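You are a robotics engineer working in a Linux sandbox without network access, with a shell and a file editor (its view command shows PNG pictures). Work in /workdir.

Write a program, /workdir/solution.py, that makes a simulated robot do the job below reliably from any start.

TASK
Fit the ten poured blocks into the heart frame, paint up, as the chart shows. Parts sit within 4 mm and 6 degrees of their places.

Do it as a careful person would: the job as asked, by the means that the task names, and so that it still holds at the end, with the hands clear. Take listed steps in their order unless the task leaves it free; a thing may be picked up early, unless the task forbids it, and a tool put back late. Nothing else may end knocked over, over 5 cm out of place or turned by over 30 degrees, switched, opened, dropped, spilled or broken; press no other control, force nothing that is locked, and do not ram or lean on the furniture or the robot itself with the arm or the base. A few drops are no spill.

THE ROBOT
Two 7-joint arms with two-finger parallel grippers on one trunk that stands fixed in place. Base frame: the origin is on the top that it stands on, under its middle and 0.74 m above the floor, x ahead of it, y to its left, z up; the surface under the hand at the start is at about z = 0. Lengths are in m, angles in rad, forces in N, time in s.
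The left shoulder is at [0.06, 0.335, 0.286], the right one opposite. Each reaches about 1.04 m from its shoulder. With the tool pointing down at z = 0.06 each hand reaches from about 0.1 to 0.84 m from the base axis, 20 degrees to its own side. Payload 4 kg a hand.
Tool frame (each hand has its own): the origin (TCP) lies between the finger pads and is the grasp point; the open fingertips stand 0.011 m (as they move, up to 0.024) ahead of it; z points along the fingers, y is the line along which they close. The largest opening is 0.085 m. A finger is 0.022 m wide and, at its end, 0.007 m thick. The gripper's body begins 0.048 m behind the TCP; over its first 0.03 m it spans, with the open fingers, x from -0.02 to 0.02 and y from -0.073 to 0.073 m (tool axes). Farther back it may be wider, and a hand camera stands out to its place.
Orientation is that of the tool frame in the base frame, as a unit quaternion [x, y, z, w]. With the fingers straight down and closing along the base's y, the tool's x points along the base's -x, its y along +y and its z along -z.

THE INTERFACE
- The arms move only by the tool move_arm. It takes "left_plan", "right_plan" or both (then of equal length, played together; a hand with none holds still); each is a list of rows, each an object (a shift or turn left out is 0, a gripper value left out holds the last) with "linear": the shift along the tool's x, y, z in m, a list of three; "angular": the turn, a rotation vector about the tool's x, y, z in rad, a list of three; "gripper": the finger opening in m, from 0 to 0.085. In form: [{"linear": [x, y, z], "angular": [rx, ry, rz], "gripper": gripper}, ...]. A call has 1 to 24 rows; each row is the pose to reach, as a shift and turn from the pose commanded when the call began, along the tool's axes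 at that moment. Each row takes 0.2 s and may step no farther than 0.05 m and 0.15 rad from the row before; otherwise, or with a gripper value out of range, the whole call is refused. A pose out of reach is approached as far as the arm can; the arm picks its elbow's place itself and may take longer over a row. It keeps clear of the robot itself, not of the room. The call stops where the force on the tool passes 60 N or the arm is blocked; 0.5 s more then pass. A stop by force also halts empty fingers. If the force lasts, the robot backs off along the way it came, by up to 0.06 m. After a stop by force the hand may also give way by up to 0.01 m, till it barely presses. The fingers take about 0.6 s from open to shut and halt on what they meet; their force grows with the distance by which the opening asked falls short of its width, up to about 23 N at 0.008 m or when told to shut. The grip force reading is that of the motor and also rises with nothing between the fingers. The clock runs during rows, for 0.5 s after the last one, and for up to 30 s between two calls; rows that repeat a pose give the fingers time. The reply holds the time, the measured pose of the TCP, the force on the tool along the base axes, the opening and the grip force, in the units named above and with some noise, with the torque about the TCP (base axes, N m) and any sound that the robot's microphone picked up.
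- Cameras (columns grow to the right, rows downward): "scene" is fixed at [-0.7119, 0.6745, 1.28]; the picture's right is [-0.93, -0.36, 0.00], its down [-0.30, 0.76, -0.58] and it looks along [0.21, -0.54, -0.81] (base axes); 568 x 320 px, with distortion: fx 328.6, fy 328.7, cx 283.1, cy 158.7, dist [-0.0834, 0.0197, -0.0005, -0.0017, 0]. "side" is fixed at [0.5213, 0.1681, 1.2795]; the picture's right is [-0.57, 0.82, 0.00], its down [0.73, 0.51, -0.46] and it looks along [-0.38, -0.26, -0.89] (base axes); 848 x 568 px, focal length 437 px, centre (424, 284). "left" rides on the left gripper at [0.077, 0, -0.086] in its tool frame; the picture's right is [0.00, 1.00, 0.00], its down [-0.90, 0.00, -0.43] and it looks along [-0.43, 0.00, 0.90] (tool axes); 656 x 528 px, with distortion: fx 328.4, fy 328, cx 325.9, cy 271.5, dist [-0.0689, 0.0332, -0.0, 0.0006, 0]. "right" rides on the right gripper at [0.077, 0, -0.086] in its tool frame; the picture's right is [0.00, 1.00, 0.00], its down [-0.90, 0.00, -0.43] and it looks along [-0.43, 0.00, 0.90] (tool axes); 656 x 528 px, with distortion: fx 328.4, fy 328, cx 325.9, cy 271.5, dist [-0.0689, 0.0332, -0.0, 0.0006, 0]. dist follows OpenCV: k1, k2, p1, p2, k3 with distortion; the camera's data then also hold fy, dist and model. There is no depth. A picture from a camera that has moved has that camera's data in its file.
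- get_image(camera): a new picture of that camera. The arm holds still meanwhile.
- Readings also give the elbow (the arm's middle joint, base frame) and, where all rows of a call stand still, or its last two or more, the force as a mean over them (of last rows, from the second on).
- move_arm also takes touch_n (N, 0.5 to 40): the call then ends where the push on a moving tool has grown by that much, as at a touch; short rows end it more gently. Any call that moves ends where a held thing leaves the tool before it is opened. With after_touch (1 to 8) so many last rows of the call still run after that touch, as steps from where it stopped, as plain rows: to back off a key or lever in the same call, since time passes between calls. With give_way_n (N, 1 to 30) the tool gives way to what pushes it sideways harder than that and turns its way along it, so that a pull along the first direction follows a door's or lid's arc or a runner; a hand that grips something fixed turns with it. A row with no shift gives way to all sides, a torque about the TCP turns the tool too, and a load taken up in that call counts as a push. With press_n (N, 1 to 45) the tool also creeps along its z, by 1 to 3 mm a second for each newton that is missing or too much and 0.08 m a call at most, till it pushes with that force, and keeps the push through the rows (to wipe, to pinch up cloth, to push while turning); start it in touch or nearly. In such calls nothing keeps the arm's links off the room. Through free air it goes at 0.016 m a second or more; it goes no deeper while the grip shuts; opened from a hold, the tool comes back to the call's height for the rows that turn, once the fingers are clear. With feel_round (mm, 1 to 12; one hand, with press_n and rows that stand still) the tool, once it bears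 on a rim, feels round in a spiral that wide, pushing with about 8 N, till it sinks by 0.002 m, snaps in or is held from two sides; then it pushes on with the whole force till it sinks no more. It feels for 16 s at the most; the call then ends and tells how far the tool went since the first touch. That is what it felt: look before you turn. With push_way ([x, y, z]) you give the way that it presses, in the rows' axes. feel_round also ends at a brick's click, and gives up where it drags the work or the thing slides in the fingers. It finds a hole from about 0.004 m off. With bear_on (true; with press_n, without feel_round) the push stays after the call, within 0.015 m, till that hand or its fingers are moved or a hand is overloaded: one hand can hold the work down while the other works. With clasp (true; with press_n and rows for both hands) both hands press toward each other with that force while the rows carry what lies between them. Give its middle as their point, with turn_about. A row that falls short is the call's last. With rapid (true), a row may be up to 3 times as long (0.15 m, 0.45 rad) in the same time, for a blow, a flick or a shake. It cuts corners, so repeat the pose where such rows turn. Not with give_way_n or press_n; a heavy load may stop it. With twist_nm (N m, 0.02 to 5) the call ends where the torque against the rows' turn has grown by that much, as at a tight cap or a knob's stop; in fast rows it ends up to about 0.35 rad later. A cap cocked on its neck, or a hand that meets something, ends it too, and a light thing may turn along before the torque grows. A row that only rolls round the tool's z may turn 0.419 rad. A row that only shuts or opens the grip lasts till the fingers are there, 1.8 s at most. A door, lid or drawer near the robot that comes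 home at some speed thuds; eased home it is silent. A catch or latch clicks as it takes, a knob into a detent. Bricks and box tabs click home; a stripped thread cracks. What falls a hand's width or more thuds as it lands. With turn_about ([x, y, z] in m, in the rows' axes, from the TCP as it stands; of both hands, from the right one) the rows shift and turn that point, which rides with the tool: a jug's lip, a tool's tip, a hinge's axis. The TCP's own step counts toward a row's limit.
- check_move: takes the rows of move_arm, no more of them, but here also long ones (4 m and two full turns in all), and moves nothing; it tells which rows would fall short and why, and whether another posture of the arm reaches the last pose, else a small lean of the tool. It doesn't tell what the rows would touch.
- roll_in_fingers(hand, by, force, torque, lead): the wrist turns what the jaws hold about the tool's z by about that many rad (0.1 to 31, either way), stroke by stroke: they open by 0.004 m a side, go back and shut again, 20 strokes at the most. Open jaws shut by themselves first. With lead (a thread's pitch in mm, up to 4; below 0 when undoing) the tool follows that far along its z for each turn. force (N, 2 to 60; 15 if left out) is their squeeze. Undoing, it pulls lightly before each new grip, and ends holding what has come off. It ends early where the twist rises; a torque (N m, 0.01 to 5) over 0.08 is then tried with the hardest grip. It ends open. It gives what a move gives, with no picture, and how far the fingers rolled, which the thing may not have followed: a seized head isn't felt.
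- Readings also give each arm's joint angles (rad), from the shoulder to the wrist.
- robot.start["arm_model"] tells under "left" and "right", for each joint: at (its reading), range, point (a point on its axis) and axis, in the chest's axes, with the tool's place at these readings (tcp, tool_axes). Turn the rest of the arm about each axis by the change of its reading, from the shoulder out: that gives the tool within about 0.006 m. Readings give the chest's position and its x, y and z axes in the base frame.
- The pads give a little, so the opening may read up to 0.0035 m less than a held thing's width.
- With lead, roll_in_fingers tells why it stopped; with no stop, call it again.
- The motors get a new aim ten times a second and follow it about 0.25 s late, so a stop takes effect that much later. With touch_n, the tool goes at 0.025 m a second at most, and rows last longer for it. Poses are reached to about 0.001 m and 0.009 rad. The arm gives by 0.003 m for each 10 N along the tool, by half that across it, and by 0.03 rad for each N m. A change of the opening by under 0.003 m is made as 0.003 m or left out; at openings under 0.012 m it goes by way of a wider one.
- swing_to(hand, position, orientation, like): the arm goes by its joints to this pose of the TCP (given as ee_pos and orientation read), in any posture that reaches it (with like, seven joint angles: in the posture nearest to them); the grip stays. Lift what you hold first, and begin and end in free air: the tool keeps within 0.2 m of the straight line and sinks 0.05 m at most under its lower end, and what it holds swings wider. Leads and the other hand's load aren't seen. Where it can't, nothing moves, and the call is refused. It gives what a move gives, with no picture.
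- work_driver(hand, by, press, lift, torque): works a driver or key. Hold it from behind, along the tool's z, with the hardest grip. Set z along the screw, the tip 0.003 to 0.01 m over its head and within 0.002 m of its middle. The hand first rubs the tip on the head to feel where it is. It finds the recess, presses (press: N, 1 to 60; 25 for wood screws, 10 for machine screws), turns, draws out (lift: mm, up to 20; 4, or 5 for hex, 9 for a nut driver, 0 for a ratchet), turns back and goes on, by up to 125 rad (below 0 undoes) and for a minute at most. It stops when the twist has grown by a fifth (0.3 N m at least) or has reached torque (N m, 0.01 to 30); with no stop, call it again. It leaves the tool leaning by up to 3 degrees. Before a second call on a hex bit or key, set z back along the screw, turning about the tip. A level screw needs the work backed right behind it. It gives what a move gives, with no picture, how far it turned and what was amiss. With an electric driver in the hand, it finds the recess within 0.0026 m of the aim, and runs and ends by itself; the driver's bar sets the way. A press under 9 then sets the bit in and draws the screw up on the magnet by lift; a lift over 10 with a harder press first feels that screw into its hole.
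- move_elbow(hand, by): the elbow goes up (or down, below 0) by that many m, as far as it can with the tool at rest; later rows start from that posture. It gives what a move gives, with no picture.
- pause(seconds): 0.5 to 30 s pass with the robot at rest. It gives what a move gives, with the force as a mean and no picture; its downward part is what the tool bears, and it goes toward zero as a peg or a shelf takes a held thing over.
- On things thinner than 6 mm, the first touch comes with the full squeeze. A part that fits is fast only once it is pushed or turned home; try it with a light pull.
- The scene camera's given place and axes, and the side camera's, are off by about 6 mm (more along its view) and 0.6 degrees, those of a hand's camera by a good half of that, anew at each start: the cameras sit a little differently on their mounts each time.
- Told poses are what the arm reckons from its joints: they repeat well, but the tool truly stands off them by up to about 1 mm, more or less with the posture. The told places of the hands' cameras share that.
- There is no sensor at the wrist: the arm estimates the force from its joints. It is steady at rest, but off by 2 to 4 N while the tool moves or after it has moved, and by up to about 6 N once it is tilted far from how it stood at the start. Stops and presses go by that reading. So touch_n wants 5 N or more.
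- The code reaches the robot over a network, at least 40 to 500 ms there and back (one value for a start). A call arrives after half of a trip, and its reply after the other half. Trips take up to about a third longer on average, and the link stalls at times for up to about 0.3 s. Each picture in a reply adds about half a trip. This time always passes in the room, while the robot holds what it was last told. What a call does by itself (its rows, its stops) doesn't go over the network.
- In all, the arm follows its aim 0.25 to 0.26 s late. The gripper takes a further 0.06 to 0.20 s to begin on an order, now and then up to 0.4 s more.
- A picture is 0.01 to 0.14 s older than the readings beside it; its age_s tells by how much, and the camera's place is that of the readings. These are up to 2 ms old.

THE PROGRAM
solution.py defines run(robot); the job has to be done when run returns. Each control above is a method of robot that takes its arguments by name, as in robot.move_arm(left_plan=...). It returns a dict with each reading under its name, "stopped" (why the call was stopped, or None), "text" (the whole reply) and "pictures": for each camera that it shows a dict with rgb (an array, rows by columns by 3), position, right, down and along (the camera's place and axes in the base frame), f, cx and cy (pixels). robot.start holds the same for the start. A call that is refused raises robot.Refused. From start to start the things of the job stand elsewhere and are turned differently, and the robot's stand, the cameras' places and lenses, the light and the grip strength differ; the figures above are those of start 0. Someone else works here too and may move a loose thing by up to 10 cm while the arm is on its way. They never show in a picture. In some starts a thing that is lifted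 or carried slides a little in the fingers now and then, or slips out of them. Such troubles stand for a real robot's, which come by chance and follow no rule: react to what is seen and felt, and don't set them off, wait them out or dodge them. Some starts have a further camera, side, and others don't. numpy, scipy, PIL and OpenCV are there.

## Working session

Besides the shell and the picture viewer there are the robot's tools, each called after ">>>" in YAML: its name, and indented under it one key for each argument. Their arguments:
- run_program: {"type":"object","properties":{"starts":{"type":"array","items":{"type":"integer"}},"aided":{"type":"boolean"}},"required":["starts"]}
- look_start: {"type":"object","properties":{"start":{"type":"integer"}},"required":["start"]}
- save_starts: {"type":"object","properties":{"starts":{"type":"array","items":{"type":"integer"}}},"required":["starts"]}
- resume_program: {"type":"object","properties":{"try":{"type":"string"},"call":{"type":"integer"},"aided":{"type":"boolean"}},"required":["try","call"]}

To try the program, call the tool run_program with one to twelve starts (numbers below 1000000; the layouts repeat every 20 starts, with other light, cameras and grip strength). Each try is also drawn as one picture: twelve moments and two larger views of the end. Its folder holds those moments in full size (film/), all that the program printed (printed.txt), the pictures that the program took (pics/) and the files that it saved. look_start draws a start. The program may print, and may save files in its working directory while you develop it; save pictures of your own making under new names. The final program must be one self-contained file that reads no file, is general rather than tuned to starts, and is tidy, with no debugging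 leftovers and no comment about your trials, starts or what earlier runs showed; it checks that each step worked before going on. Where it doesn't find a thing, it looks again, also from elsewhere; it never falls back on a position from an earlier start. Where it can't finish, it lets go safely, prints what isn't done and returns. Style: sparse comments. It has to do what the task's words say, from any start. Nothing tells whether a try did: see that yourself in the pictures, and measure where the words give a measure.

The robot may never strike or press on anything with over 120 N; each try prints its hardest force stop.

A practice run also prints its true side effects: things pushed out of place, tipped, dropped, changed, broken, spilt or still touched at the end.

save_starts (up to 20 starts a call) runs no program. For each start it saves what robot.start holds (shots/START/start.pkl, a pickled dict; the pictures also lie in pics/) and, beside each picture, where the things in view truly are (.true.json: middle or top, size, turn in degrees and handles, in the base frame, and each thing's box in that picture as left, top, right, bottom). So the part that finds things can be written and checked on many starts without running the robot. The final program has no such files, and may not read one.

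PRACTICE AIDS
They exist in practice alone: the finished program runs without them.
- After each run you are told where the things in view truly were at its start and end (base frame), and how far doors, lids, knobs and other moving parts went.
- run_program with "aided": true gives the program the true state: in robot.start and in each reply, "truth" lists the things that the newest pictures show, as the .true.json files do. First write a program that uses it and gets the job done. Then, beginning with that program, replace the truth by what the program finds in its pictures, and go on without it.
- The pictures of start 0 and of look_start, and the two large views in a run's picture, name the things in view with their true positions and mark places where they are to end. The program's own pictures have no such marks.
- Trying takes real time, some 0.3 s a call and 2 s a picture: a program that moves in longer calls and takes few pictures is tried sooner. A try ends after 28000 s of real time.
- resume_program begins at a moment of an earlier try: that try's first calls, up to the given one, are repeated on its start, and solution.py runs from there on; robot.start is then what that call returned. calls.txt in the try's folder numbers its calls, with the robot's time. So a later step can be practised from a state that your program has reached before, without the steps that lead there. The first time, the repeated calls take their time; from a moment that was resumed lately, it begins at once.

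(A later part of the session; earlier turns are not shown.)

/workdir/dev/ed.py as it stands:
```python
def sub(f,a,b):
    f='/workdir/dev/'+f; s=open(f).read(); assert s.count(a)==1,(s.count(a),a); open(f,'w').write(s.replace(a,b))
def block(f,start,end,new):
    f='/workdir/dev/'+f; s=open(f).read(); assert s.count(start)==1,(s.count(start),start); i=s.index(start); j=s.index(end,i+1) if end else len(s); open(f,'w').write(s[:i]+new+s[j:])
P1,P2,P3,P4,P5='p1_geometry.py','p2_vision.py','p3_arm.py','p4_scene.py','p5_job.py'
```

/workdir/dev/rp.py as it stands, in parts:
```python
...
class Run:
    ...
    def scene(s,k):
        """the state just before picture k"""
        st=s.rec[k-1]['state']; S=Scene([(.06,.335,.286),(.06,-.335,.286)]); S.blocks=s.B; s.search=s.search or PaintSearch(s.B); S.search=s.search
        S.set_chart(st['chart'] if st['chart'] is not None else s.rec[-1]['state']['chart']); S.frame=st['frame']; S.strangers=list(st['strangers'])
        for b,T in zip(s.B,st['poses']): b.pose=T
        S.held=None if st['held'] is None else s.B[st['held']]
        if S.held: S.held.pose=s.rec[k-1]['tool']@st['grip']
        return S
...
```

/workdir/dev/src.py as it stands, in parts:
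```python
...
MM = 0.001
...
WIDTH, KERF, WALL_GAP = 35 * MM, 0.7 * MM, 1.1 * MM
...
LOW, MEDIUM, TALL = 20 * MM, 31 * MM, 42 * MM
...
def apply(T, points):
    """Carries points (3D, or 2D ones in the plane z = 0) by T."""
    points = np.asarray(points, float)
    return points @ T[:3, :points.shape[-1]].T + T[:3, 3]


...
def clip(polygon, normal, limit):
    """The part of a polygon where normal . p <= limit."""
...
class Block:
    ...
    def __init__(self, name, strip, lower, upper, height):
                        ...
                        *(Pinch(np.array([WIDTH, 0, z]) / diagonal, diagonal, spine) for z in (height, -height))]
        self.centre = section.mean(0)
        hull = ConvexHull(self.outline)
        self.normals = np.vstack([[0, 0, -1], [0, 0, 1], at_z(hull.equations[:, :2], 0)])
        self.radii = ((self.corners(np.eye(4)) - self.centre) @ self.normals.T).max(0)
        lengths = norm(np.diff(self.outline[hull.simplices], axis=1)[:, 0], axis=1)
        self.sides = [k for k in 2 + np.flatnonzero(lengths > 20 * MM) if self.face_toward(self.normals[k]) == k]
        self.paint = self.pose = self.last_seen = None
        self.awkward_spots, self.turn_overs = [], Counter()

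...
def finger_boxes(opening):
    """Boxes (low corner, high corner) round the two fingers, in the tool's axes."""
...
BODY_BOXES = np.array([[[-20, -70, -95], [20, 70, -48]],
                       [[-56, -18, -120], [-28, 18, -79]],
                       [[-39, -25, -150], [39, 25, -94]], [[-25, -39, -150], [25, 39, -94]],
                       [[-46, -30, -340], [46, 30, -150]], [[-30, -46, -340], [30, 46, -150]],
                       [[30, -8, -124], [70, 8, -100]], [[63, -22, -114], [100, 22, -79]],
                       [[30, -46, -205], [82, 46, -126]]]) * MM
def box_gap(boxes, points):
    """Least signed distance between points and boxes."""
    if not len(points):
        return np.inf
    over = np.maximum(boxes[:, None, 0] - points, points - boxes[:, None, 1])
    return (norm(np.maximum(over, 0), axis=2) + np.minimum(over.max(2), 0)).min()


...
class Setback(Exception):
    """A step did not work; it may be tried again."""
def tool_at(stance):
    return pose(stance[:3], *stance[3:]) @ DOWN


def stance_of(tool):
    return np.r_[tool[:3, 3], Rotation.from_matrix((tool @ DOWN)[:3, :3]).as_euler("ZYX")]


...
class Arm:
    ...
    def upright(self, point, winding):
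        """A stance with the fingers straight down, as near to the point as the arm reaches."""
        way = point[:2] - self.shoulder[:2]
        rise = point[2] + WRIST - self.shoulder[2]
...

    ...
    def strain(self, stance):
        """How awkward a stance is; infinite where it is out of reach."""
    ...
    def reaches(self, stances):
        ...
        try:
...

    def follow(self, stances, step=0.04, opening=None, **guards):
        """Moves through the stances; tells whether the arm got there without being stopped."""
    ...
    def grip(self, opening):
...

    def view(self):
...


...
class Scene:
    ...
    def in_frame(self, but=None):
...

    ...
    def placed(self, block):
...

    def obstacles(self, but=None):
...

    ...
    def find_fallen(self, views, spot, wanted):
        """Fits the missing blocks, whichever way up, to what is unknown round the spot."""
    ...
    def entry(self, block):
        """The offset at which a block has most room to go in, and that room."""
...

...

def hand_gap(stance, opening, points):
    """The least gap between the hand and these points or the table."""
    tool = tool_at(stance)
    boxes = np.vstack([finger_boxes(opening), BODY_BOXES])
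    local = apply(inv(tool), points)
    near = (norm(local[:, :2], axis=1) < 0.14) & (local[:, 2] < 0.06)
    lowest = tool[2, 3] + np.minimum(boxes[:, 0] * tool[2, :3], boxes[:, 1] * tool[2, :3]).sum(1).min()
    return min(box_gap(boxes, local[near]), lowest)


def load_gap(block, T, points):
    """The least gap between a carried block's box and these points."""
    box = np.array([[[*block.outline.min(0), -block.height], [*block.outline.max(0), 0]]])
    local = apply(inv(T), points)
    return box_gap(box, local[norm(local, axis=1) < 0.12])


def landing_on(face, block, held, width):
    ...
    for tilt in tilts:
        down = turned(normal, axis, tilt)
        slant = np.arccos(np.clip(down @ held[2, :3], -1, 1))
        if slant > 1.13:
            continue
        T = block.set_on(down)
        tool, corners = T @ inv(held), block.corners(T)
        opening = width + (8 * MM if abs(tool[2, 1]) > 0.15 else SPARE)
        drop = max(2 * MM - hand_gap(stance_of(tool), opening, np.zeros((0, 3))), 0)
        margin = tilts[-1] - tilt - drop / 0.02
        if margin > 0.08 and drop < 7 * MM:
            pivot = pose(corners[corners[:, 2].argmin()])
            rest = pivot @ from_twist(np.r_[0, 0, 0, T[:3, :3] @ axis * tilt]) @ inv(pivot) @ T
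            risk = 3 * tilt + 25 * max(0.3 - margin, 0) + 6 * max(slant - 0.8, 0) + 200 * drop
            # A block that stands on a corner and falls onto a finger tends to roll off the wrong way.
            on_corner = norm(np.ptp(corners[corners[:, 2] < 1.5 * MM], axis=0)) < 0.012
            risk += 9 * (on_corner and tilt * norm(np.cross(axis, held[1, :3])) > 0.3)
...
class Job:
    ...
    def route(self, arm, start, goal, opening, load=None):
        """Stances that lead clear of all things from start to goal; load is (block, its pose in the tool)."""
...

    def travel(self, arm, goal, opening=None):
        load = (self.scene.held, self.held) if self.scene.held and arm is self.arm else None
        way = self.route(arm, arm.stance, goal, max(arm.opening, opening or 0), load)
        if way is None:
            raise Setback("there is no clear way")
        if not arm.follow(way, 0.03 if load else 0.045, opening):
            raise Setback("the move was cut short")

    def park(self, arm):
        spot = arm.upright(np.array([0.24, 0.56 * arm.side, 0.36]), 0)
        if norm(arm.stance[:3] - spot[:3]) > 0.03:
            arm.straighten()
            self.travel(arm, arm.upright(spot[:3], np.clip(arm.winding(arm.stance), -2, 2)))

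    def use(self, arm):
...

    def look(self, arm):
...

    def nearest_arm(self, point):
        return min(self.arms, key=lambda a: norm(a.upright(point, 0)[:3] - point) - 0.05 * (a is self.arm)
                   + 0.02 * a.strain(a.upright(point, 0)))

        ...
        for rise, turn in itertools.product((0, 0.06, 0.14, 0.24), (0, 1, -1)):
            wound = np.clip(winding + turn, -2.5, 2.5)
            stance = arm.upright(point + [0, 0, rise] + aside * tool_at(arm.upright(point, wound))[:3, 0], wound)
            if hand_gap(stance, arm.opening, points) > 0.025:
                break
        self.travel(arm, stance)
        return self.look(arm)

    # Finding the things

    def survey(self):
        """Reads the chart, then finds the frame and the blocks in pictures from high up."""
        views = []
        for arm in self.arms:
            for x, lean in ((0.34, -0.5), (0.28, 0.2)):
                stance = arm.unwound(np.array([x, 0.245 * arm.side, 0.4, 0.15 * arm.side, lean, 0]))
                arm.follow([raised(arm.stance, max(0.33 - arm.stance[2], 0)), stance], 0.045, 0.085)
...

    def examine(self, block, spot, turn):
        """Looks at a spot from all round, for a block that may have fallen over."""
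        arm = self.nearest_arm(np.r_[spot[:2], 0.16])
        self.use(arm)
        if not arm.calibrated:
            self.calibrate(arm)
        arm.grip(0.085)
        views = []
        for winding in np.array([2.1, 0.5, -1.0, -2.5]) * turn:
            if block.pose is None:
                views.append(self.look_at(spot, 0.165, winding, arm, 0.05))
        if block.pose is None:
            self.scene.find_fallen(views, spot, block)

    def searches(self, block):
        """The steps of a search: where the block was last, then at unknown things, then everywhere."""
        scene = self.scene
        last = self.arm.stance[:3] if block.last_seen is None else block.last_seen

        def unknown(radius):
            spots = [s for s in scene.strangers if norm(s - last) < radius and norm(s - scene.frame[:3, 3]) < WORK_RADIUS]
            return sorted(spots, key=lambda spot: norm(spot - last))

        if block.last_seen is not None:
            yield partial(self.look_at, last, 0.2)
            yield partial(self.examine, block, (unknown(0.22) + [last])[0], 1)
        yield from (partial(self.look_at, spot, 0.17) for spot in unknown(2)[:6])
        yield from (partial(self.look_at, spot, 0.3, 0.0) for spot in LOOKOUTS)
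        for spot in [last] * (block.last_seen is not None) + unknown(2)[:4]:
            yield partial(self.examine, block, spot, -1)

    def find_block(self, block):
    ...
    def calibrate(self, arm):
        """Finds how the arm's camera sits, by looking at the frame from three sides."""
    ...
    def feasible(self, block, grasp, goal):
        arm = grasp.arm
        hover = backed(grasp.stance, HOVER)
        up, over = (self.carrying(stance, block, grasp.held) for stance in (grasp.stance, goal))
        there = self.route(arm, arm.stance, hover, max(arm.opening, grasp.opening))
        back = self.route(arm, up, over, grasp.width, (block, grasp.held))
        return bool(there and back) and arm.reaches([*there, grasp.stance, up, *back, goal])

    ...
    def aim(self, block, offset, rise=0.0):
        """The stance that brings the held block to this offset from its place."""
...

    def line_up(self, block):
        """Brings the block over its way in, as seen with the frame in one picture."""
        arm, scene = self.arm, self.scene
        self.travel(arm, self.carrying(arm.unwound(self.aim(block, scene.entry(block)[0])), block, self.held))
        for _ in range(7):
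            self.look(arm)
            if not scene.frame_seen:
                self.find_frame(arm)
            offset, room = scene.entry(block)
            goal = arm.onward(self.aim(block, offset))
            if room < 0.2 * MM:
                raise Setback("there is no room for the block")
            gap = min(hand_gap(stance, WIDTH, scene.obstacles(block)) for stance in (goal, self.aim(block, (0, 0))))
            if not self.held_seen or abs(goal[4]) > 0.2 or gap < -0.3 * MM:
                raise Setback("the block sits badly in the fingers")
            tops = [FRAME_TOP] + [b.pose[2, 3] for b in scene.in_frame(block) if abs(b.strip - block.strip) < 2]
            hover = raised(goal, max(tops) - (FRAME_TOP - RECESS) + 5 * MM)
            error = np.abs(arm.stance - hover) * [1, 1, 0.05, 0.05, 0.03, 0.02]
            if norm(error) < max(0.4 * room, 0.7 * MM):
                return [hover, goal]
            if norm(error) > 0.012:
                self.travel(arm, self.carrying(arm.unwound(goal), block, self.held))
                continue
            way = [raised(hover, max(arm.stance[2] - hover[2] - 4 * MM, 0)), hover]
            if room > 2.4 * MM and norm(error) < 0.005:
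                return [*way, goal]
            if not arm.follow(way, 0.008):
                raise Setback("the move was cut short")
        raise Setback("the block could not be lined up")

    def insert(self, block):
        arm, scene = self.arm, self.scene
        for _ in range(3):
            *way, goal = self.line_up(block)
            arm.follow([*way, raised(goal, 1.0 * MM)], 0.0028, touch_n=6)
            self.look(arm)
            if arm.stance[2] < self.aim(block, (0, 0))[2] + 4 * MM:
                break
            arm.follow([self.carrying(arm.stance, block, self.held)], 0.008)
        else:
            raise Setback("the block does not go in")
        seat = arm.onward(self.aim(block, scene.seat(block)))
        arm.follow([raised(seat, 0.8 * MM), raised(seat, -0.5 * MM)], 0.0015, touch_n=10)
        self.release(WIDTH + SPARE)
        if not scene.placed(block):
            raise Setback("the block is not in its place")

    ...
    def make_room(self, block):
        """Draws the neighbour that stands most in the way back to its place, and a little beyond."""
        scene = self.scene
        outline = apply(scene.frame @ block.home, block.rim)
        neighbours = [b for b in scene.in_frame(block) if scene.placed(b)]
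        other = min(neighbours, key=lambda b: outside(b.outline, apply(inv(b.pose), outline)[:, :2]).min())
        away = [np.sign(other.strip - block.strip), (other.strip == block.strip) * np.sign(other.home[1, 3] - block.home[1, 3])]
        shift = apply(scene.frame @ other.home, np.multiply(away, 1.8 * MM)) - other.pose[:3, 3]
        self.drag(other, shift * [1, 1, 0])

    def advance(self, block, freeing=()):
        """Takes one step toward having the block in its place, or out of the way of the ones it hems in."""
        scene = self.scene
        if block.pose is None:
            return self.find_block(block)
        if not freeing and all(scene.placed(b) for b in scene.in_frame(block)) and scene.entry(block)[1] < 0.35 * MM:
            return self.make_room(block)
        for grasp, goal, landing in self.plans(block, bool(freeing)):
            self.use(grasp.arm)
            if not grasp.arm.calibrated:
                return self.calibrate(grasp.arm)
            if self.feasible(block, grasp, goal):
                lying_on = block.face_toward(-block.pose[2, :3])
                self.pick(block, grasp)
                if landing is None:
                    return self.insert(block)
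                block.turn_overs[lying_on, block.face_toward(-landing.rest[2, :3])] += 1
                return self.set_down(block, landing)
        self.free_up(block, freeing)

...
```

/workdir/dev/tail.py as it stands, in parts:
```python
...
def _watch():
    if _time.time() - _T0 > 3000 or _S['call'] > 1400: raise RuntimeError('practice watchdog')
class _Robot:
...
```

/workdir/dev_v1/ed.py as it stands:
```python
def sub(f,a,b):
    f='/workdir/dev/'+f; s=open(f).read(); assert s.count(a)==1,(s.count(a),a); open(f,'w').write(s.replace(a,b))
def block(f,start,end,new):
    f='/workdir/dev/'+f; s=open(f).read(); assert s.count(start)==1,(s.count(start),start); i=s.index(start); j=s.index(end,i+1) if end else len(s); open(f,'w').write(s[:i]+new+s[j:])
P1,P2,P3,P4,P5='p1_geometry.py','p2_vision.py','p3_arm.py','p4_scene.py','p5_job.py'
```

```bash
cd /workdir && sed -n 599,616p runs/016_start2/log.txt | cut -c1-210; echo; sed -n 658,674p runs/016_start3/log.txt | cut -c1-210; echo;  sed -n 525,552p runs/016_start0/log.txt | cut -c1-200; echo;  sed -n 610,630p runs/016_start6/log.txt | cut -c1-200
```

```text
== c433 t824 block 4 lower left medium block [312.4    6.04  31.21]
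  entry [ 7.   -5.75] room 1.98 now [  0.68 212.02 -20.48  -4.17   0.92   2.03]
  plan right cost 0.30 (312.4 6.2 45.0 | -1.353 0.000 0.00) (357.1 -201.2 65.3 | -1.355 0.002 0.00) True
  c435 t827 r -> (312.4 6.2 90.0 | -1.353 0.000 0.00) err [ 0.43  0.65  0.19 -2.45  1.56 -1.25] F [0.0, -0.7, -0.6] w55.9 q3567 -0.2 0.2 0.7 0.7 e0.64 
  pic121 frame False (388.2 -176.0 29.3 0.216) fit 0.98/0.13 missing [] measured [4] strangers [] low 
  c437 t830 r -> (312.9 6.2 45.0 | -1.355 0.000 0.00) err [-0.36 -0.16 -0.61 -0.9   1.56 -1.25] F [-0.2, -1.4, -0.1] w55.9 q3567 -0.2 0.2 0.6 0.7 e0.62 
  c438 grip 0.0 -> 35.1
  pic122 frame False (388.2 -176.0 29.3 0.216) fit 0.00/0.04 missing [] measured [4] strangers [] low 
  c440 t834 r -> (312.6 6.1 106.0 | -1.355 0.002 -0.00) err [-0.1   0.1   0.23  2.81  0.    0.  ] F [0.4, -0.3, -0.5] w35.1 q3567 -0.2 0.2 0.7 0.7 e0.65 
  held True [0.0, 0.0, 1.0] [ 0.6  -0.26  0.8  -3.11 -1.65  0.09]
  entry [ 7.   -5.75] room 1.98 now [  1.48 211.8  -20.46  -3.65  -0.92  -0.34]
  c441 t838 r -> (364.6 -205.3 106.0 | -1.355 0.003 0.00) err [ 0.81 -0.11 -0.46  2.48 -0.3   0.31] F [1.1, 0.2, -0.1] w35.1 q3567 -0.2 0.2 0.6 1.2 e0.68 
  held True [0.84, 0.95, 0.95] [ 0.47 -0.98 -2.89 42.01  2.88 -1.97]
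  pic123 frame True (388.7 -176.0 29.4 0.216) fit 0.95/0.38 missing [] measured [0, 1, 2, 3, 5, 6] strangers [] low 
  entry [ 7.   -5.75] room 1.98 now [ 7.02 -6.56 36.94 43.67  1.48 -0.12]
lower left medium block: the block sits badly in the fingers
  RECOVER
  c443 grip 0.0 -> 35.1

== c470 t914 block 7 lower right medium block [ 321.01 -402.62   30.92]
  entry [-7.  -4.5] room 2.79 now [165.83 -47.32 -20.06  -1.     0.77  -1.04]
  plan right cost 0.77 (321.0 -402.6 45.0 | -3.150 0.000 0.00) (369.5 -237.1 65.0 | -3.149 0.001 0.00) True
  c472 t916 r -> (321.0 -402.6 90.0 | -3.150 0.000 0.00) err [ 0.09 -0.28  0.49  8.26 -2.    2.  ] F [-0.5, 0.4, 0.8] w56.4 q3567 0.0 0.0 0.4 0.3 e0.68 
  pic134 frame False (390.9 -201.6 29.1 -1.578) fit 0.78/0.19 missing [] measured [7] strangers [] low 
  c474 t920 r -> (320.9 -402.8 45.0 | -3.148 0.000 0.00) err [ 0.33  0.04 -0.91 -3.94 -1.99  2.01] F [-0.2, 0.0, 0.0] w56.4 q3567 0.0 0.0 0.2 0.3 e0.66 
  c475 grip 0.0 -> 35.2
  pic135 frame False (390.9 -201.6 29.1 -1.578) fit 0.65/0.11 missing [] measured [7] strangers [] low 
  c477 t923 r -> (321.1 -402.7 105.1 | -3.152 -0.002 0.00) err [-1.   0.4  1.2  0.   0.   0. ] F [-0.3, -0.7, -1.4] w35.2 q3567 0.0 0.0 0.5 0.3 e0.69 
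  held True [0.0, 0.0, 1.0] [ 0.5  -0.37  1.35  1.56  1.84  1.81]
  entry [-7.  -4.5] room 2.79 now [166.44 -47.63 -19.88  -1.63  -0.16  -0.96]
  c478 t926 r -> (365.4 -229.6 105.1 | -3.151 -0.002 0.00) err [ 0.65 -0.4   0.38 -0.97  7.54 -2.03] F [-1.0, 0.3, 0.2] w35.2 q3567 -0.0 0.0 0.6 -0.3 e0.68 
  held True [0.95, 0.95, 0.95] [ 0.53 -0.34  1.36  1.4   1.78  2.2 ]
  pic136 frame True (390.5 -202.0 29.2 -1.578) fit 0.94/0.35 missing [] measured [0, 1, 2, 3, 4, 5, 6] strangers [] low 
  entry [-7.  -4.5] room 2.84 now [-7.01 -3.41 41.41  7.4   3.8  -0.9 ]
lower right medium block: the block sits badly in the fingers
  RECOVER

== c376 t770 block 6 middle right medium block None
  elbow left dt2.7 [ 0.99  1.24 -0.17  0.45 -0.61  1.62  1.35] [0.283, 0.0001, 0.4229] None
  c378 t776 l -> (188.0 -286.0 260.0 | 0.557 0.000 0.00) err [ 0.32 -0.58  0.2   2.27 -1.1   3.85] F [-1.6, 0.5, -0.5] w43.3 q3567 0.1 -0.1 1.6 1.3 e0.56 
  pic105 frame False (366.6 -210.2 29.5 -1.561) fit 0.96/0.46 missing [6] measured [9] strangers [(0.19, -0.34)] low  6:0.19/1.00 6:0.39/1.00
  c380 grip 85.0 -> 84.7
   STOP None | []
   STOP None | []
   STOP None | []
  c383 t782 l -> (133.3 -272.4 305.0 | 0.592 0.000 0.00) err [ 17.89  -5.41 -15.4  -11.4    1.72  -5.75] F [-0.9, 0.1, -0.3] w84.7 q3567 0.1 -0.1 1.6 1.2 e0.58 FAILED
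   STOP None | []
  c384 t783 l -> (151.2 -277.8 330.0 | 0.580 0.002 -0.01) err [  0.    0.  -40.4   0.    0.    0. ] F [-0.8, 0.1, -0.4] w84.7 q3567 0.1 -0.1 1.6 1.2 e0.58 FAILED
  swing left dt4.4 [ 1.42  0.68  0.01  0.7  -0.01  1.76  0.01] None
   STOP None | []
   STOP None | []
   STOP None | []
  c388 t792 l -> (177.5 -301.0 230.0 | 2.749 0.000 0.00) err [ -21.6    42.43   87.   -687.08   -2.74   -0.69] F [-0.4, 1.3, 1.0] w84.7 q3567 0.1 -0.1 1.7 -0.3 e0.60 FAILED
  c389 t793 l -> (155.9 -258.6 330.0 | 2.062 -0.003 -0.00) err [-0.1  0.3 -0.6  0.   0.   0. ] F [-0.8, 0.2, -0.7] w84.7 q3567 0.1 -0.1 1.7 -0.3 e0.60 
  swing left dt1.9 [ 1.41  0.68  0.01  0.72 -0.01  1.75  0.  ] None
  c391 t797 l -> (330.0 -120.0 300.0 | 2.111 0.000 0.00) err [ 0.1   0.6   0.2   1.05 -1.74  0.99] F [-1.7, 1.0, 0.6] w84.7 q3567 0.1 -0.0 1.4 0.0 e0.65 
  pic106 frame True (366.7 -210.6 29.5 -1.561) fit 0.99/0.54 missing [6] measured [5] strangers [(0.18, -0.35)] low  6:0.47/1.00 6:0.19/1.00
  c393 t800 l -> (330.0 150.0 300.0 | 2.554 0.000 0.00) err [ 0.    0.3   0.6  -2.81 -0.58 -1.91] F [0.1, -1.8, 0.6] w84.7 q3567 0.2 -0.0 1.3 0.0 e0.71 
  pic107 frame False (366.7 -210.6 29.5 -1.561) fit 1.00/0.12 missing [6] measured [] strangers [(0.18, -0.35)] low 
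  c395 t804 l -> (420.0 420.0 300.0 | 3.387 0.000 0.00) err [ 0.1  -0.6  -0.6  -3.38 -0.24  1.98] F [-0.4, -2.1, 1.5] w84.7 q3567 0.7 -0.1 1.3 0.1 e0.70 
  pic108 frame False (366.7 -210.6 29.5 -1.561) fit 0.00/0.03 missing [6] measured [] strangers [(-0.04, 0.14), (0.18, -0.35)] low 
  c397 t808 l -> (140.0 600.0 300.0 | 4.425 0.000 0.00) err [-1.6  -1.3   0.4   6.09  4.8   3.61] F [-0.2, -0.2, 0.6] w84.7 q3567 1.0 0.1 1.3 -0.2 e0.70 
  pic109 frame False (366.7 -210.6 29.5 -1.561) fit 0.00/0.00 missing [6] measured [] strangers [(0.18, -0.35)] low 
  elbow left dt1.7 [-0.13 -0.15  1.03  1.96  0.14  1.26 -0.17] [-0.0, 0.33, 0.7021] None
  c401 t816 l -> (142.4 72.5 300.0 | 1.880 0.000 0.00) err [ 0.01 -0.61 -0.1  -1.11 -7.95 -4.1 ] F [-1.0, -0.3, -0.6] w84.7 q3567 -0.3 -0.0 1.3 0.0 e0.71 

  c433 grip 0.0 -> 0.0
  c434 t704 r -> (132.6 -16.3 184.7 | -2.782 -1.103 0.36) err [ 0.1 -0.5  0.3  0.   0.   0. ] F [-1.7, -0.7, 1.8] w0.0 q3567 -0.6 -0.1 1.9 -0.8 e0.50 
  c435 grip 56.0 -> 56.4
  pic110 frame False (401.3 -106.9 29.0 -1.607) fit 0.00/0.00 missing [8] measured [] strangers [(0.07, 0.0)] low  8:0.28/0.85 8:0.37/0.97
== c436 t706 block 8 upper tall block None
  c437 t709 r -> (112.5 -38.2 200.0 | -2.460 0.000 0.00) err [ 0.45 -0.11 -0.6   4.03 -3.23  3.1 ] F [0.7, 0.9, 0.8] w56.4 q3567 -0.7 0.1 0.9 -0.9 e0.70 
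  pic111 frame False (401.3 -106.9 29.0 -1.607) fit 1.00/0.17 missing [8] measured [] strangers [(0.08, 0.0)] low  8:0.17/1.00 8:0.21/1.00
  c439 grip 85.0 -> 85.1
   STOP None | []
   STOP None | []
   STOP None | []
  c442 t718 r -> (38.2 -20.9 165.0 | 0.599 0.000 0.00) err [   26.29    -3.24    12.1  -1052.99     0.9      3.9 ] F [0.3, 1.6, 0.9] w85.1 q3567 -1.2 0.5 0.9 0.6 e0.68 FAILED
  elbow right dt1.4 [ 0.83  0.29 -0.88  2.12  0.3   0.85  0.81] [0.1439, -0.2508, 0.691] None
  c444 t720 r -> (64.5 -24.4 330.0 | -0.454 0.001 0.00) err [ 0.    0.    0.1  -1.94  0.91  3.9 ] F [-1.6, 1.9, -1.9] w85.1 q3567 -1.0 0.0 1.3 1.1 e0.71 
  swing right dt3.9 [ 0.96 -0.   -0.59  1.69 -0.    1.45  0.01] None
  c446 t726 r -> (83.0 1.3 170.0 | -1.636 0.000 0.00) err [ 0.07 -1.1  -0.4  -4.19 -4.19  1.56] F [-2.0, 0.9, 1.4] w85.1 q3567 -0.6 0.2 0.8 -0.2 e0.69 
  pic112 frame False (401.3 -106.9 29.0 -1.607) fit 1.00/0.24 missing [8] measured [] strangers [(0.09, 0.0)] low  8:0.29/1.00 8:0.20/1.00
  c448 t730 r -> (330.0 -120.0 300.0 | -2.481 0.000 0.00) err [ 0.3   0.1   0.5   1.15  5.08 -2.48] F [-0.5, 2.2, -0.1] w85.1 q3567 -0.2 0.0 1.3 -0.0 e0.70 
  pic113 frame False (401.3 -106.9 29.0 -1.607) fit 1.00/0.58 missing [8] measured [] strangers [(0.08, 0.0), (0.42, -0.65), (0.34, -0.62), (-0.04, -0.61)] low  8:0.09/1.00 8:0.27/1.00
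  c450 t732 r -> (330.0 150.0 300.0 | -2.084 0.000 0.00) err [-0.4   0.1  -0.7  -1.94 -2.73  0.72] F [-0.7, -0.6, -0.2] w85.1 q3567 -0.3 0.2 1.5 -0.1 e0.63 
  pic114 frame False (401.3 -106.9 29.0 -1.607) fit 0.97/0.54 missing [8] measured [] strangers [(0.08, 0.01), (0.42, -0.65), (0.34, -0.62), (-0.04, -0.61)] low  8:0.23/0.96 8:0.44/0.70
```

```bash
cd /workdir && python3 - <<'E'
import sys; sys.path.insert(0,'dev')
from ed import *
block(P5,"    def nearest_arm(","    # Finding the things",'''    def arms_for(self, point):
        """The two arms, the one that gets to the point with more ease first."""
        def unease(arm):
            stance = arm.upright(point, 0)
            return norm(stance[:3] - point) + 0.05 * arm.strain(stance) - 0.04 * (arm is self.arm)

        return sorted(self.arms, key=unease)

    def look_at(self, point, height, winding=None, arm=None, aside=0.0):
        """Takes a picture from above the point; aside moves the camera outward, for a slanting view."""
        point = np.r_[point[:2], height]
        arm = arm or self.arms_for(point)[0]
        self.use(arm)
        winding = np.clip(arm.winding(arm.stance), -2.2, 2.2) if winding is None else winding
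        points = self.scene.obstacles(self.scene.held)
        for rise, turn, outward in itertools.product((0, 0.06, 0.14, 0.24), (0, 0.7, -0.7), {aside, 0}):
            wound = np.clip(winding + turn, -2.5, 2.5)
            stance = arm.upright(point + [0, 0, rise] + outward * tool_at(arm.upright(point, wound))[:3, 0], wound)
            way = hand_gap(stance, arm.opening, points) > 0.025 and self.way_to(arm, stance, arm.opening)
            if way and arm.reaches(way):
                self.travel(arm, stance)
                return self.look(arm)
        raise Setback("the arm cannot get there to look")

''')
sub(P5,"(0, 0.7, -0.7), {aside, 0}):","(0, 0.7, -0.7), np.unique([0, aside])[::-1]):")
block(P5,"    def travel(","    def park(",'''    def way_to(self, arm, goal, opening):
        load = (self.scene.held, self.held) if self.scene.held and arm is self.arm else None
        return self.route(arm, arm.stance, goal, max(arm.opening, opening), load)

    def travel(self, arm, goal, opening=None):
        way = self.way_to(arm, goal, opening or 0)
        if way is None:
            raise Setback("there is no clear way")
        if not arm.follow(way, 0.03 if self.scene.held else 0.045, opening):
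            raise Setback("the move was cut short")

''')
sub(P5,"self.way_to(arm, stance, arm.opening)","self.way_to(arm, stance)")
sub(P5,"def way_to(self, arm, goal, opening):","def way_to(self, arm, goal, opening=0.0):")
sub(P5,"there = self.route(arm, arm.stance, hover, max(arm.opening, grasp.opening))","there = self.way_to(arm, hover, grasp.opening)")
block(P5,"    def examine(","    def searches(",'''    def examine(self, block, spot, attempt):
        """Looks at a spot from all round, for a block that may have fallen over."""
        arm = self.arms_for(np.r_[spot[:2], 0.16])[attempt % 3 == 2]
        self.use(arm)
        if not arm.calibrated:
            self.calibrate(arm)
        arm.grip(0.085)
        views = []
        for winding in np.array([2.1, 0.5, -1.0, -2.5]) * (-1) ** attempt:
            with suppress(Setback):
                views.append(self.look_at(spot, 0.165, winding, arm, 0.05))
            if block.pose is not None:
                return
        if len(views) > 1:
            self.scene.find_fallen(views, spot, block)

''')
sub(P5,"(unknown(0.22) + [last])[0], 1)","(unknown(0.22) + [last])[0], 0)")
sub(P5,'''        for spot in [last] * (block.last_seen is not None) + unknown(2)[:4]:
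            yield partial(self.examine, block, spot, -1)
''','''        for attempt in (1, 2):
            spots = unknown(2)[:4] + [last] * (block.last_seen is not None)
            yield from (partial(self.examine, block, spot, attempt) for spot in spots)
''')
sub(P5,'''            gap = min(hand_gap(stance, WIDTH, scene.obstacles(block)) for stance in (goal, self.aim(block, (0, 0))))
            if not self.held_seen or abs(goal[4]) > 0.2 or gap < -0.3 * MM:
''','''            depth = scene.frame[2, 3] + block.home[2, 3] - hand_height(goal, WIDTH)
            if not self.held_seen or abs(goal[4]) > 0.2 or depth > MEDIUM - LOW + 0.3 * MM:
''')
block(P5,"def hand_gap(","def load_gap",'''def hand_height(stance, opening):
    """How far the hand's lowest point is above the table."""
    up = tool_at(stance)[2, :3]
    return stance[2] + (np.vstack([finger_boxes(opening), BODY_BOXES]) * up).min(1).sum(1).min()


def hand_gap(stance, opening, points):
    """The least gap between the hand and these points or the table."""
    local = apply(inv(tool_at(stance)), points)
    near = local[(norm(local[:, :2], axis=1) < 0.14) & (local[:, 2] < 0.06)]
    return min(box_gap(np.vstack([finger_boxes(opening), BODY_BOXES]), near), hand_height(stance, opening))


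''')
sub(P5,"hand_gap(stance_of(tool), opening, np.zeros((0, 3)))","hand_height(stance_of(tool), opening)")
sub(P5,'''        if not freeing and all(scene.placed(b) for b in scene.in_frame(block)) and scene.entry(block)[1] < 0.35 * MM:
            return self.make_room(block)
''','''        others = scene.in_frame(block)
        if others and not freeing and all(scene.placed(b) for b in others):
            if block.misfits > 1 or scene.entry(block)[1] < 0.35 * MM:
                block.misfits = 0
                return self.make_room(block)
''')
sub(P5,'''        else:
            raise Setback("the block does not go in")''','''        else:
            block.misfits += 1
            raise Setback("the block does not go in")''')
sub(P5,'''        neighbours = [b for b in scene.in_frame(block) if scene.placed(b)]
        other = min(neighbours, key''','''        other = min(scene.in_frame(block), key''')
sub(P1,"self.awkward_spots, self.turn_overs = [], Counter()","self.awkward_spots, self.turn_overs, self.misfits = [], Counter(), 0")
E
grep -n "nearest_arm" dev/p*.py dev/tail.py; sed -i "s/_T0 > 3000 or _S\['call'\] > 1400/_T0 > 2000 or _S['call'] > 1200/" dev/tail.py; grep -n "in frame" runs/016_start2/log.txt | sed -n '$p' | cut -c1-250;  grep -n "in frame" runs/016_start3/log.txt | sed -n '$p' | cut -c1-250; grep -h "^[a-z]" runs/016_start*/log.txt | sed 's/^[^:]*: //' | sort | uniq -c
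```

```text
910:  in frame: 0(1.3 -0.5 0.1 0.2°) 1(1.3 0.5 0.0 0.4°) 2(2.2 -0.3 0.0 2.6°) 3(1.2 -1.8 0.0 0.4°) 5(1.0 1.1 0.0 -0.1°) 6(1.5 1.8 0.0 0.2°)
912:  in frame: 0(-1.2 -0.3 0.0 -0.2°) 1(0.3 2.4 0.1 2.8°) 2(-1.5 -0.3 0.0 -0.2°) 3(-1.5 0.0 0.0 0.0°) 4(-1.5 0.1 0.0 0.3°) 5(-2.0 -0.2 0.1 -1.7°) 6(-1.0 0.9 0.0 -1.6°)
      3 the block has been moved
     31 the block is nowhere to be seen
     17 the block sits badly in the fingers
      2 the fingers did not close on the block's faces
      2 the lift was cut short
      1 the move was cut short
     38 tossed
```

```bash
cd /workdir && ls dev && wc -l dev/p*.py && cat dev/build.sh && cat dev/tail.py
```

```text
base.py
blockfit.pkl
build.sh
cam.py
chartfit.pkl
chartp.npy
e1.py
e2.py
e3.py
e4.py
e5.py
e6.py
ed.py
ev.sh
explore005.py
fitblocks.py
fitchart.py
fitedges.py
fitframe.py
geo.py
h_drop.py
h_frame.py
h_toss.py
h_tumble.py
m0.npy
mont.py
p1_geometry.py
p2_vision.py
p2_x_solid.py
p3_arm.py
p4_scene.py
p5_job.py
rp.py
src.py
sum.sh
t.py
t1.py
t2.py
t_frame.py
t_frame2.py
t_plan.py
tail.py
tips.py
tpaint.py
ts.py
tv1.py
  288 dev/p1_geometry.py
  279 dev/p2_vision.py
  143 dev/p2_x_solid.py
  212 dev/p3_arm.py
  249 dev/p4_scene.py
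  673 dev/p5_job.py
 1844 total
#!/bin/bash
cd /workdir; cat dev/p[0-9]_*.py > dev/src.py
if [ "$1" = dev ]; then cat dev/src.py dev/tail.py > solution.py; fi
if [ "$1" = dev ] && [ -n "$2" ]; then cat dev/$2.py >> solution.py; fi
if [ "$1" = final ]; then cp dev/src.py solution.py; fi


# ---- dev logging ----
import time as _time, pickle as _pickle, traceback as _tb
np.set_printoptions(linewidth=220, suppress=True, precision=2)
_S = dict(t=0, pic=0, call=0)
import builtins as _b
_LOG = open('log.txt', 'w')
def print(*a, **k): _b.print(*a, file=_LOG, flush=True)
def _tw(T): return to_twist(T) * 1000
def _st(s): return '(%.1f %.1f %.1f | %.3f %.3f %.2f)' % (s[0]*1e3, s[1]*1e3, s[2]*1e3, *s[3:])
_T0 = _time.time()
def _watch():
    if _time.time() - _T0 > 2000 or _S['call'] > 1200: raise RuntimeError('practice watchdog')
class _Robot:
    def __init__(s, r): s.r = r; s.start = r.start; s.Refused = r.Refused
    def move_arm(s, **k):
        _watch(); o = s.r.move_arm(**k); _S['t'] = o['t']; _S['last'] = o; _S['call'] += 1
        if o['stopped'] or 'short' in o['text'] or 'sound' in o['text'].lower() or 'heard' in o['text'].lower(): print('   STOP', str(o['stopped'])[:75], '|', [l[:80] for l in o['text'].split('\n') if not l.startswith(('left', 'right', 'chest', 't:', 'stopped'))])
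        return o
    def move_elbow(s, **k):
        o = s.r.move_elbow(**k); _S['call'] += 1
        print('  elbow', k['hand'], 'dt%.1f' % (o['t'] - _S['t']), np.array(o[k['hand'] + '_joint angles']), o[k['hand'] + '_elbow'], o['stopped']); _S['t'] = o['t']
        return o
    def swing_to(s, **k):
        _S['call'] += 1
        try: o = s.r.swing_to(**k)
        except s.r.Refused as e: print('   swing refused', e); raise
        print('  swing', k['hand'], 'dt%.1f' % (o['t'] - _S['t']), np.array(o[k['hand'] + '_joint angles']), o['stopped']); _S['t'] = o['t']
        return o
    def check_move(s, **k):
        _S['call'] += 1
        try: o = s.r.check_move(**k)
        except s.r.Refused as e: print('   check refused', e); raise
        if 'fall short' in o['text']: print('   check', o['text'][:330])
        return o
    def get_image(s, **k):
        _watch(); _S['pic'] += 1; _S['call'] += 1
        return s.r.get_image(**k)
_REC = []
def _save(): _pickle.dump(_REC, open('rec.pkl', 'wb'))
def _wrap(cls, name, after=None, before=None):
    f = getattr(cls, name)
    def g(self, *a, **k):
        if before: before(self, *a, **k)
        r = f(self, *a, **k)
        if after: after(self, r, *a, **k)
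        return r
    setattr(cls, name, g)
def _follow(a, r, st, *x, **k):
    o = _S['last']
    print('  c%d t%.0f %s ->' % (_S['call'], _S['t'], a.name[0]), _st(st[-1]), 'err', (a.stance - st[-1]) * 1000, 'F', o[a.name + '_ft_force'], 'w%.1f' % (a.opening * 1e3), 'q3567 %.1f %.1f %.1f %.1f' % (a.joints[2], *a.joints[4:]), 'e%.2f' % o[a.name + '_elbow'][2], '' if r else 'FAILED')
_wrap(Arm, 'follow', _follow)
_wrap(Arm, 'grip', lambda a, r, o: print('  c%d grip %.1f -> %.1f' % (_S['call'], o * 1e3, a.opening * 1e3)))
_wrap(Arm, 'view', lambda a, v: _REC.append(dict(arm=a.name, tool=a.tool, mount=a.mount, opening=a.opening, cal=a.calibrated, call=_S['call'], state=_state())))
def _state():
    j = _S['job']; s = j.scene
    return dict(frame=s.frame, chart=s.chart, poses=[b.pose for b in s.blocks], held=s.held and s.blocks.index(s.held), grip=j.held, strangers=list(s.strangers))
_wrap(Job, '__init__', lambda j, r, robot: _S.update(job=j))
def _obs(s, r, view, cal):
    F = s.frame
    print('  pic%d frame' % _S['pic'], None if F is None else '%s (%.1f %.1f %.1f %.3f)' % (s.frame_seen, *F[:3, 3] * 1e3, yaw_of(F)), 'fit', _S.pop('ff', None), 'missing', [k for k, b in enumerate(s.blocks) if b.pose is None], 'measured', sorted(s.blocks.index(b) for b in s.measured), 'strangers', [(round(x[0], 2), round(x[1], 2)) for x in np.array(s.strangers).tolist()], 'low', _S.pop('low', '')[:90])
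_wrap(Scene, 'observe', _obs)
_ff = fit_frame
def fit_frame(*a, **k):
    f = _ff(*a, **k); _S.setdefault('ff', '%.2f/%.2f' % (f.score, f.seen)); return f
_fp = fit_paint
def fit_paint(view, block, *a, **k):
    f = _fp(view, block, *a, **k)
    if f.seen > .4 and f.score < .9: _S['low'] = _S.get('low', '') + ' %d:%.2f/%.2f' % ([p[0] for p in PIECES].index(block.name), f.score, f.seen)
    _S.setdefault('sc', []).append(round(f.score, 2))
    return f
_fm = fit_mount
def fit_mount(told, s):
    m, e = _fm(told, s); print('  mount', len(s), _tw(inv(told) @ m), 'err %.2f' % (e * 1e3)); return m, e
_fc = fit_chart
def fit_chart(*a):
    f = _fc(*a); print('  chart %.2f/%.2f' % (f.score, f.seen), f.pose[:3, 3] * 1e3); return f
_sc = search_chart
def search_chart(v):
    f = _sc(v); print('  search chart %.2f' % f[0], f[1][:3, 3] * 1e3, '%.2f' % (yaw_of(f[1]) + np.pi / 2)); return f
def _held(j, r, view):
    flip = 1 if j.held[0, 1] < 0 else -1
    print('  held', j.held_seen, _S.pop('sc', [])[:3], _tw(pose((0, 0, -GRIP_DEPTH), flip * np.pi / 2) @ DOWN @ pose((0, 0, -finger_reach(WIDTH))) @ j.held)); _S.pop('low', 0)
_wrap(Job, 'measure_held', _held, lambda *a: _S.update(sc=[]))
_wrap(Job, 'pick', lambda j, *a: _held(j, 0, 0))
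_wrap(Job, 'advance', before=lambda j, b, *f: print('== c%d t%.0f block' % (_S['call'], _S['t']), j.scene.blocks.index(b), b.name, None if b.pose is None else b.pose[:3, 3] * 1e3))
_wrap(Job, 'feasible', lambda j, r, b, g, goal: print('  plan', g.arm.name, 'cost %.2f' % g.cost, _st(g.stance), _st(goal), r))
_wrap(Job, 'drag', before=lambda j, b, s: print('  DRAG', j.scene.blocks.index(b), s * 1e3))
_wrap(Job, 'set_down', before=lambda j, b, L: print('  SETDOWN risk %.1f tilt %.2f rest tilt %.2f' % (L.risk, tilt_of(L.release), tilt_of(L.rest)), L.rest[:3, 3] * 1e3))
def _fallen(s, views, spot, w):
    _REC[-1]['fallen'] = (len(views), spot); print('  FALLEN? pic%d' % _S['pic'], len(views), spot * 1e3); _save()
_wrap(Scene, 'find_fallen', lambda s, r, *a: print('  fallen ->', r, [(k, _tw(b.pose)) for k, b in enumerate(s.blocks) if b.pose is not None and not s.level(b)]), _fallen)
_wrap(SolidSearch, 'fit', lambda s, r, b: print('  solid', b.name, '%.2f' % r[0], apply(r[1], b.centre) * 1e3, 'tilt %.0f' % np.degrees(tilt_of(r[1])), 'low %.1f' % (b.corners(r[1])[:, 2].min() * 1e3)))
_wrap(Job, 'recover', before=lambda j: print('  RECOVER'))
_wrap(Scene, 'entry', lambda s, r, b: print('  entry', r[0] * 1e3, 'room %.2f' % (r[1] * 1e3), 'now', _tw(inv(s.frame @ b.home) @ b.pose)))
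_wrap(Scene, 'seat', lambda s, r, b: print('  seat', r * 1e3, 'now', _tw(inv(s.frame @ b.home) @ b.pose)))
def _offs(j, *a):
    s = j.scene
    print('  in frame:', ' '.join('%d(%.1f %.1f %.1f %.1f°)' % (s.blocks.index(b), *(o := inv(s.frame @ b.home) @ b.pose)[:3, 3] * 1e3, np.degrees(yaw_of(o))) for b in s.in_frame()))
_wrap(Job, 'release', _offs); _wrap(Job, 'confirm', _offs)
_wrap(Job, 'survey', lambda j, r: _pickle.dump([b.paint for b in j.scene.blocks], open('paint.pkl', 'wb')))
_run = run
#HARNESS
def run(robot):
    t = _time.time(); c = _time.process_time()
    try: _run(_Robot(robot))
    except Exception: print(_tb.format_exc())
    _save()
    _b.print(''.join(l[:110].rstrip() + '\n' for l in open('log.txt') if not l.startswith((' ', '==')))[-260:], end='')
    _b.print('robot time %.0f real %.0f cpu %.0f pics %d' % (_S['t'], _time.time() - t, _time.process_time() - c, _S['pic']))
```

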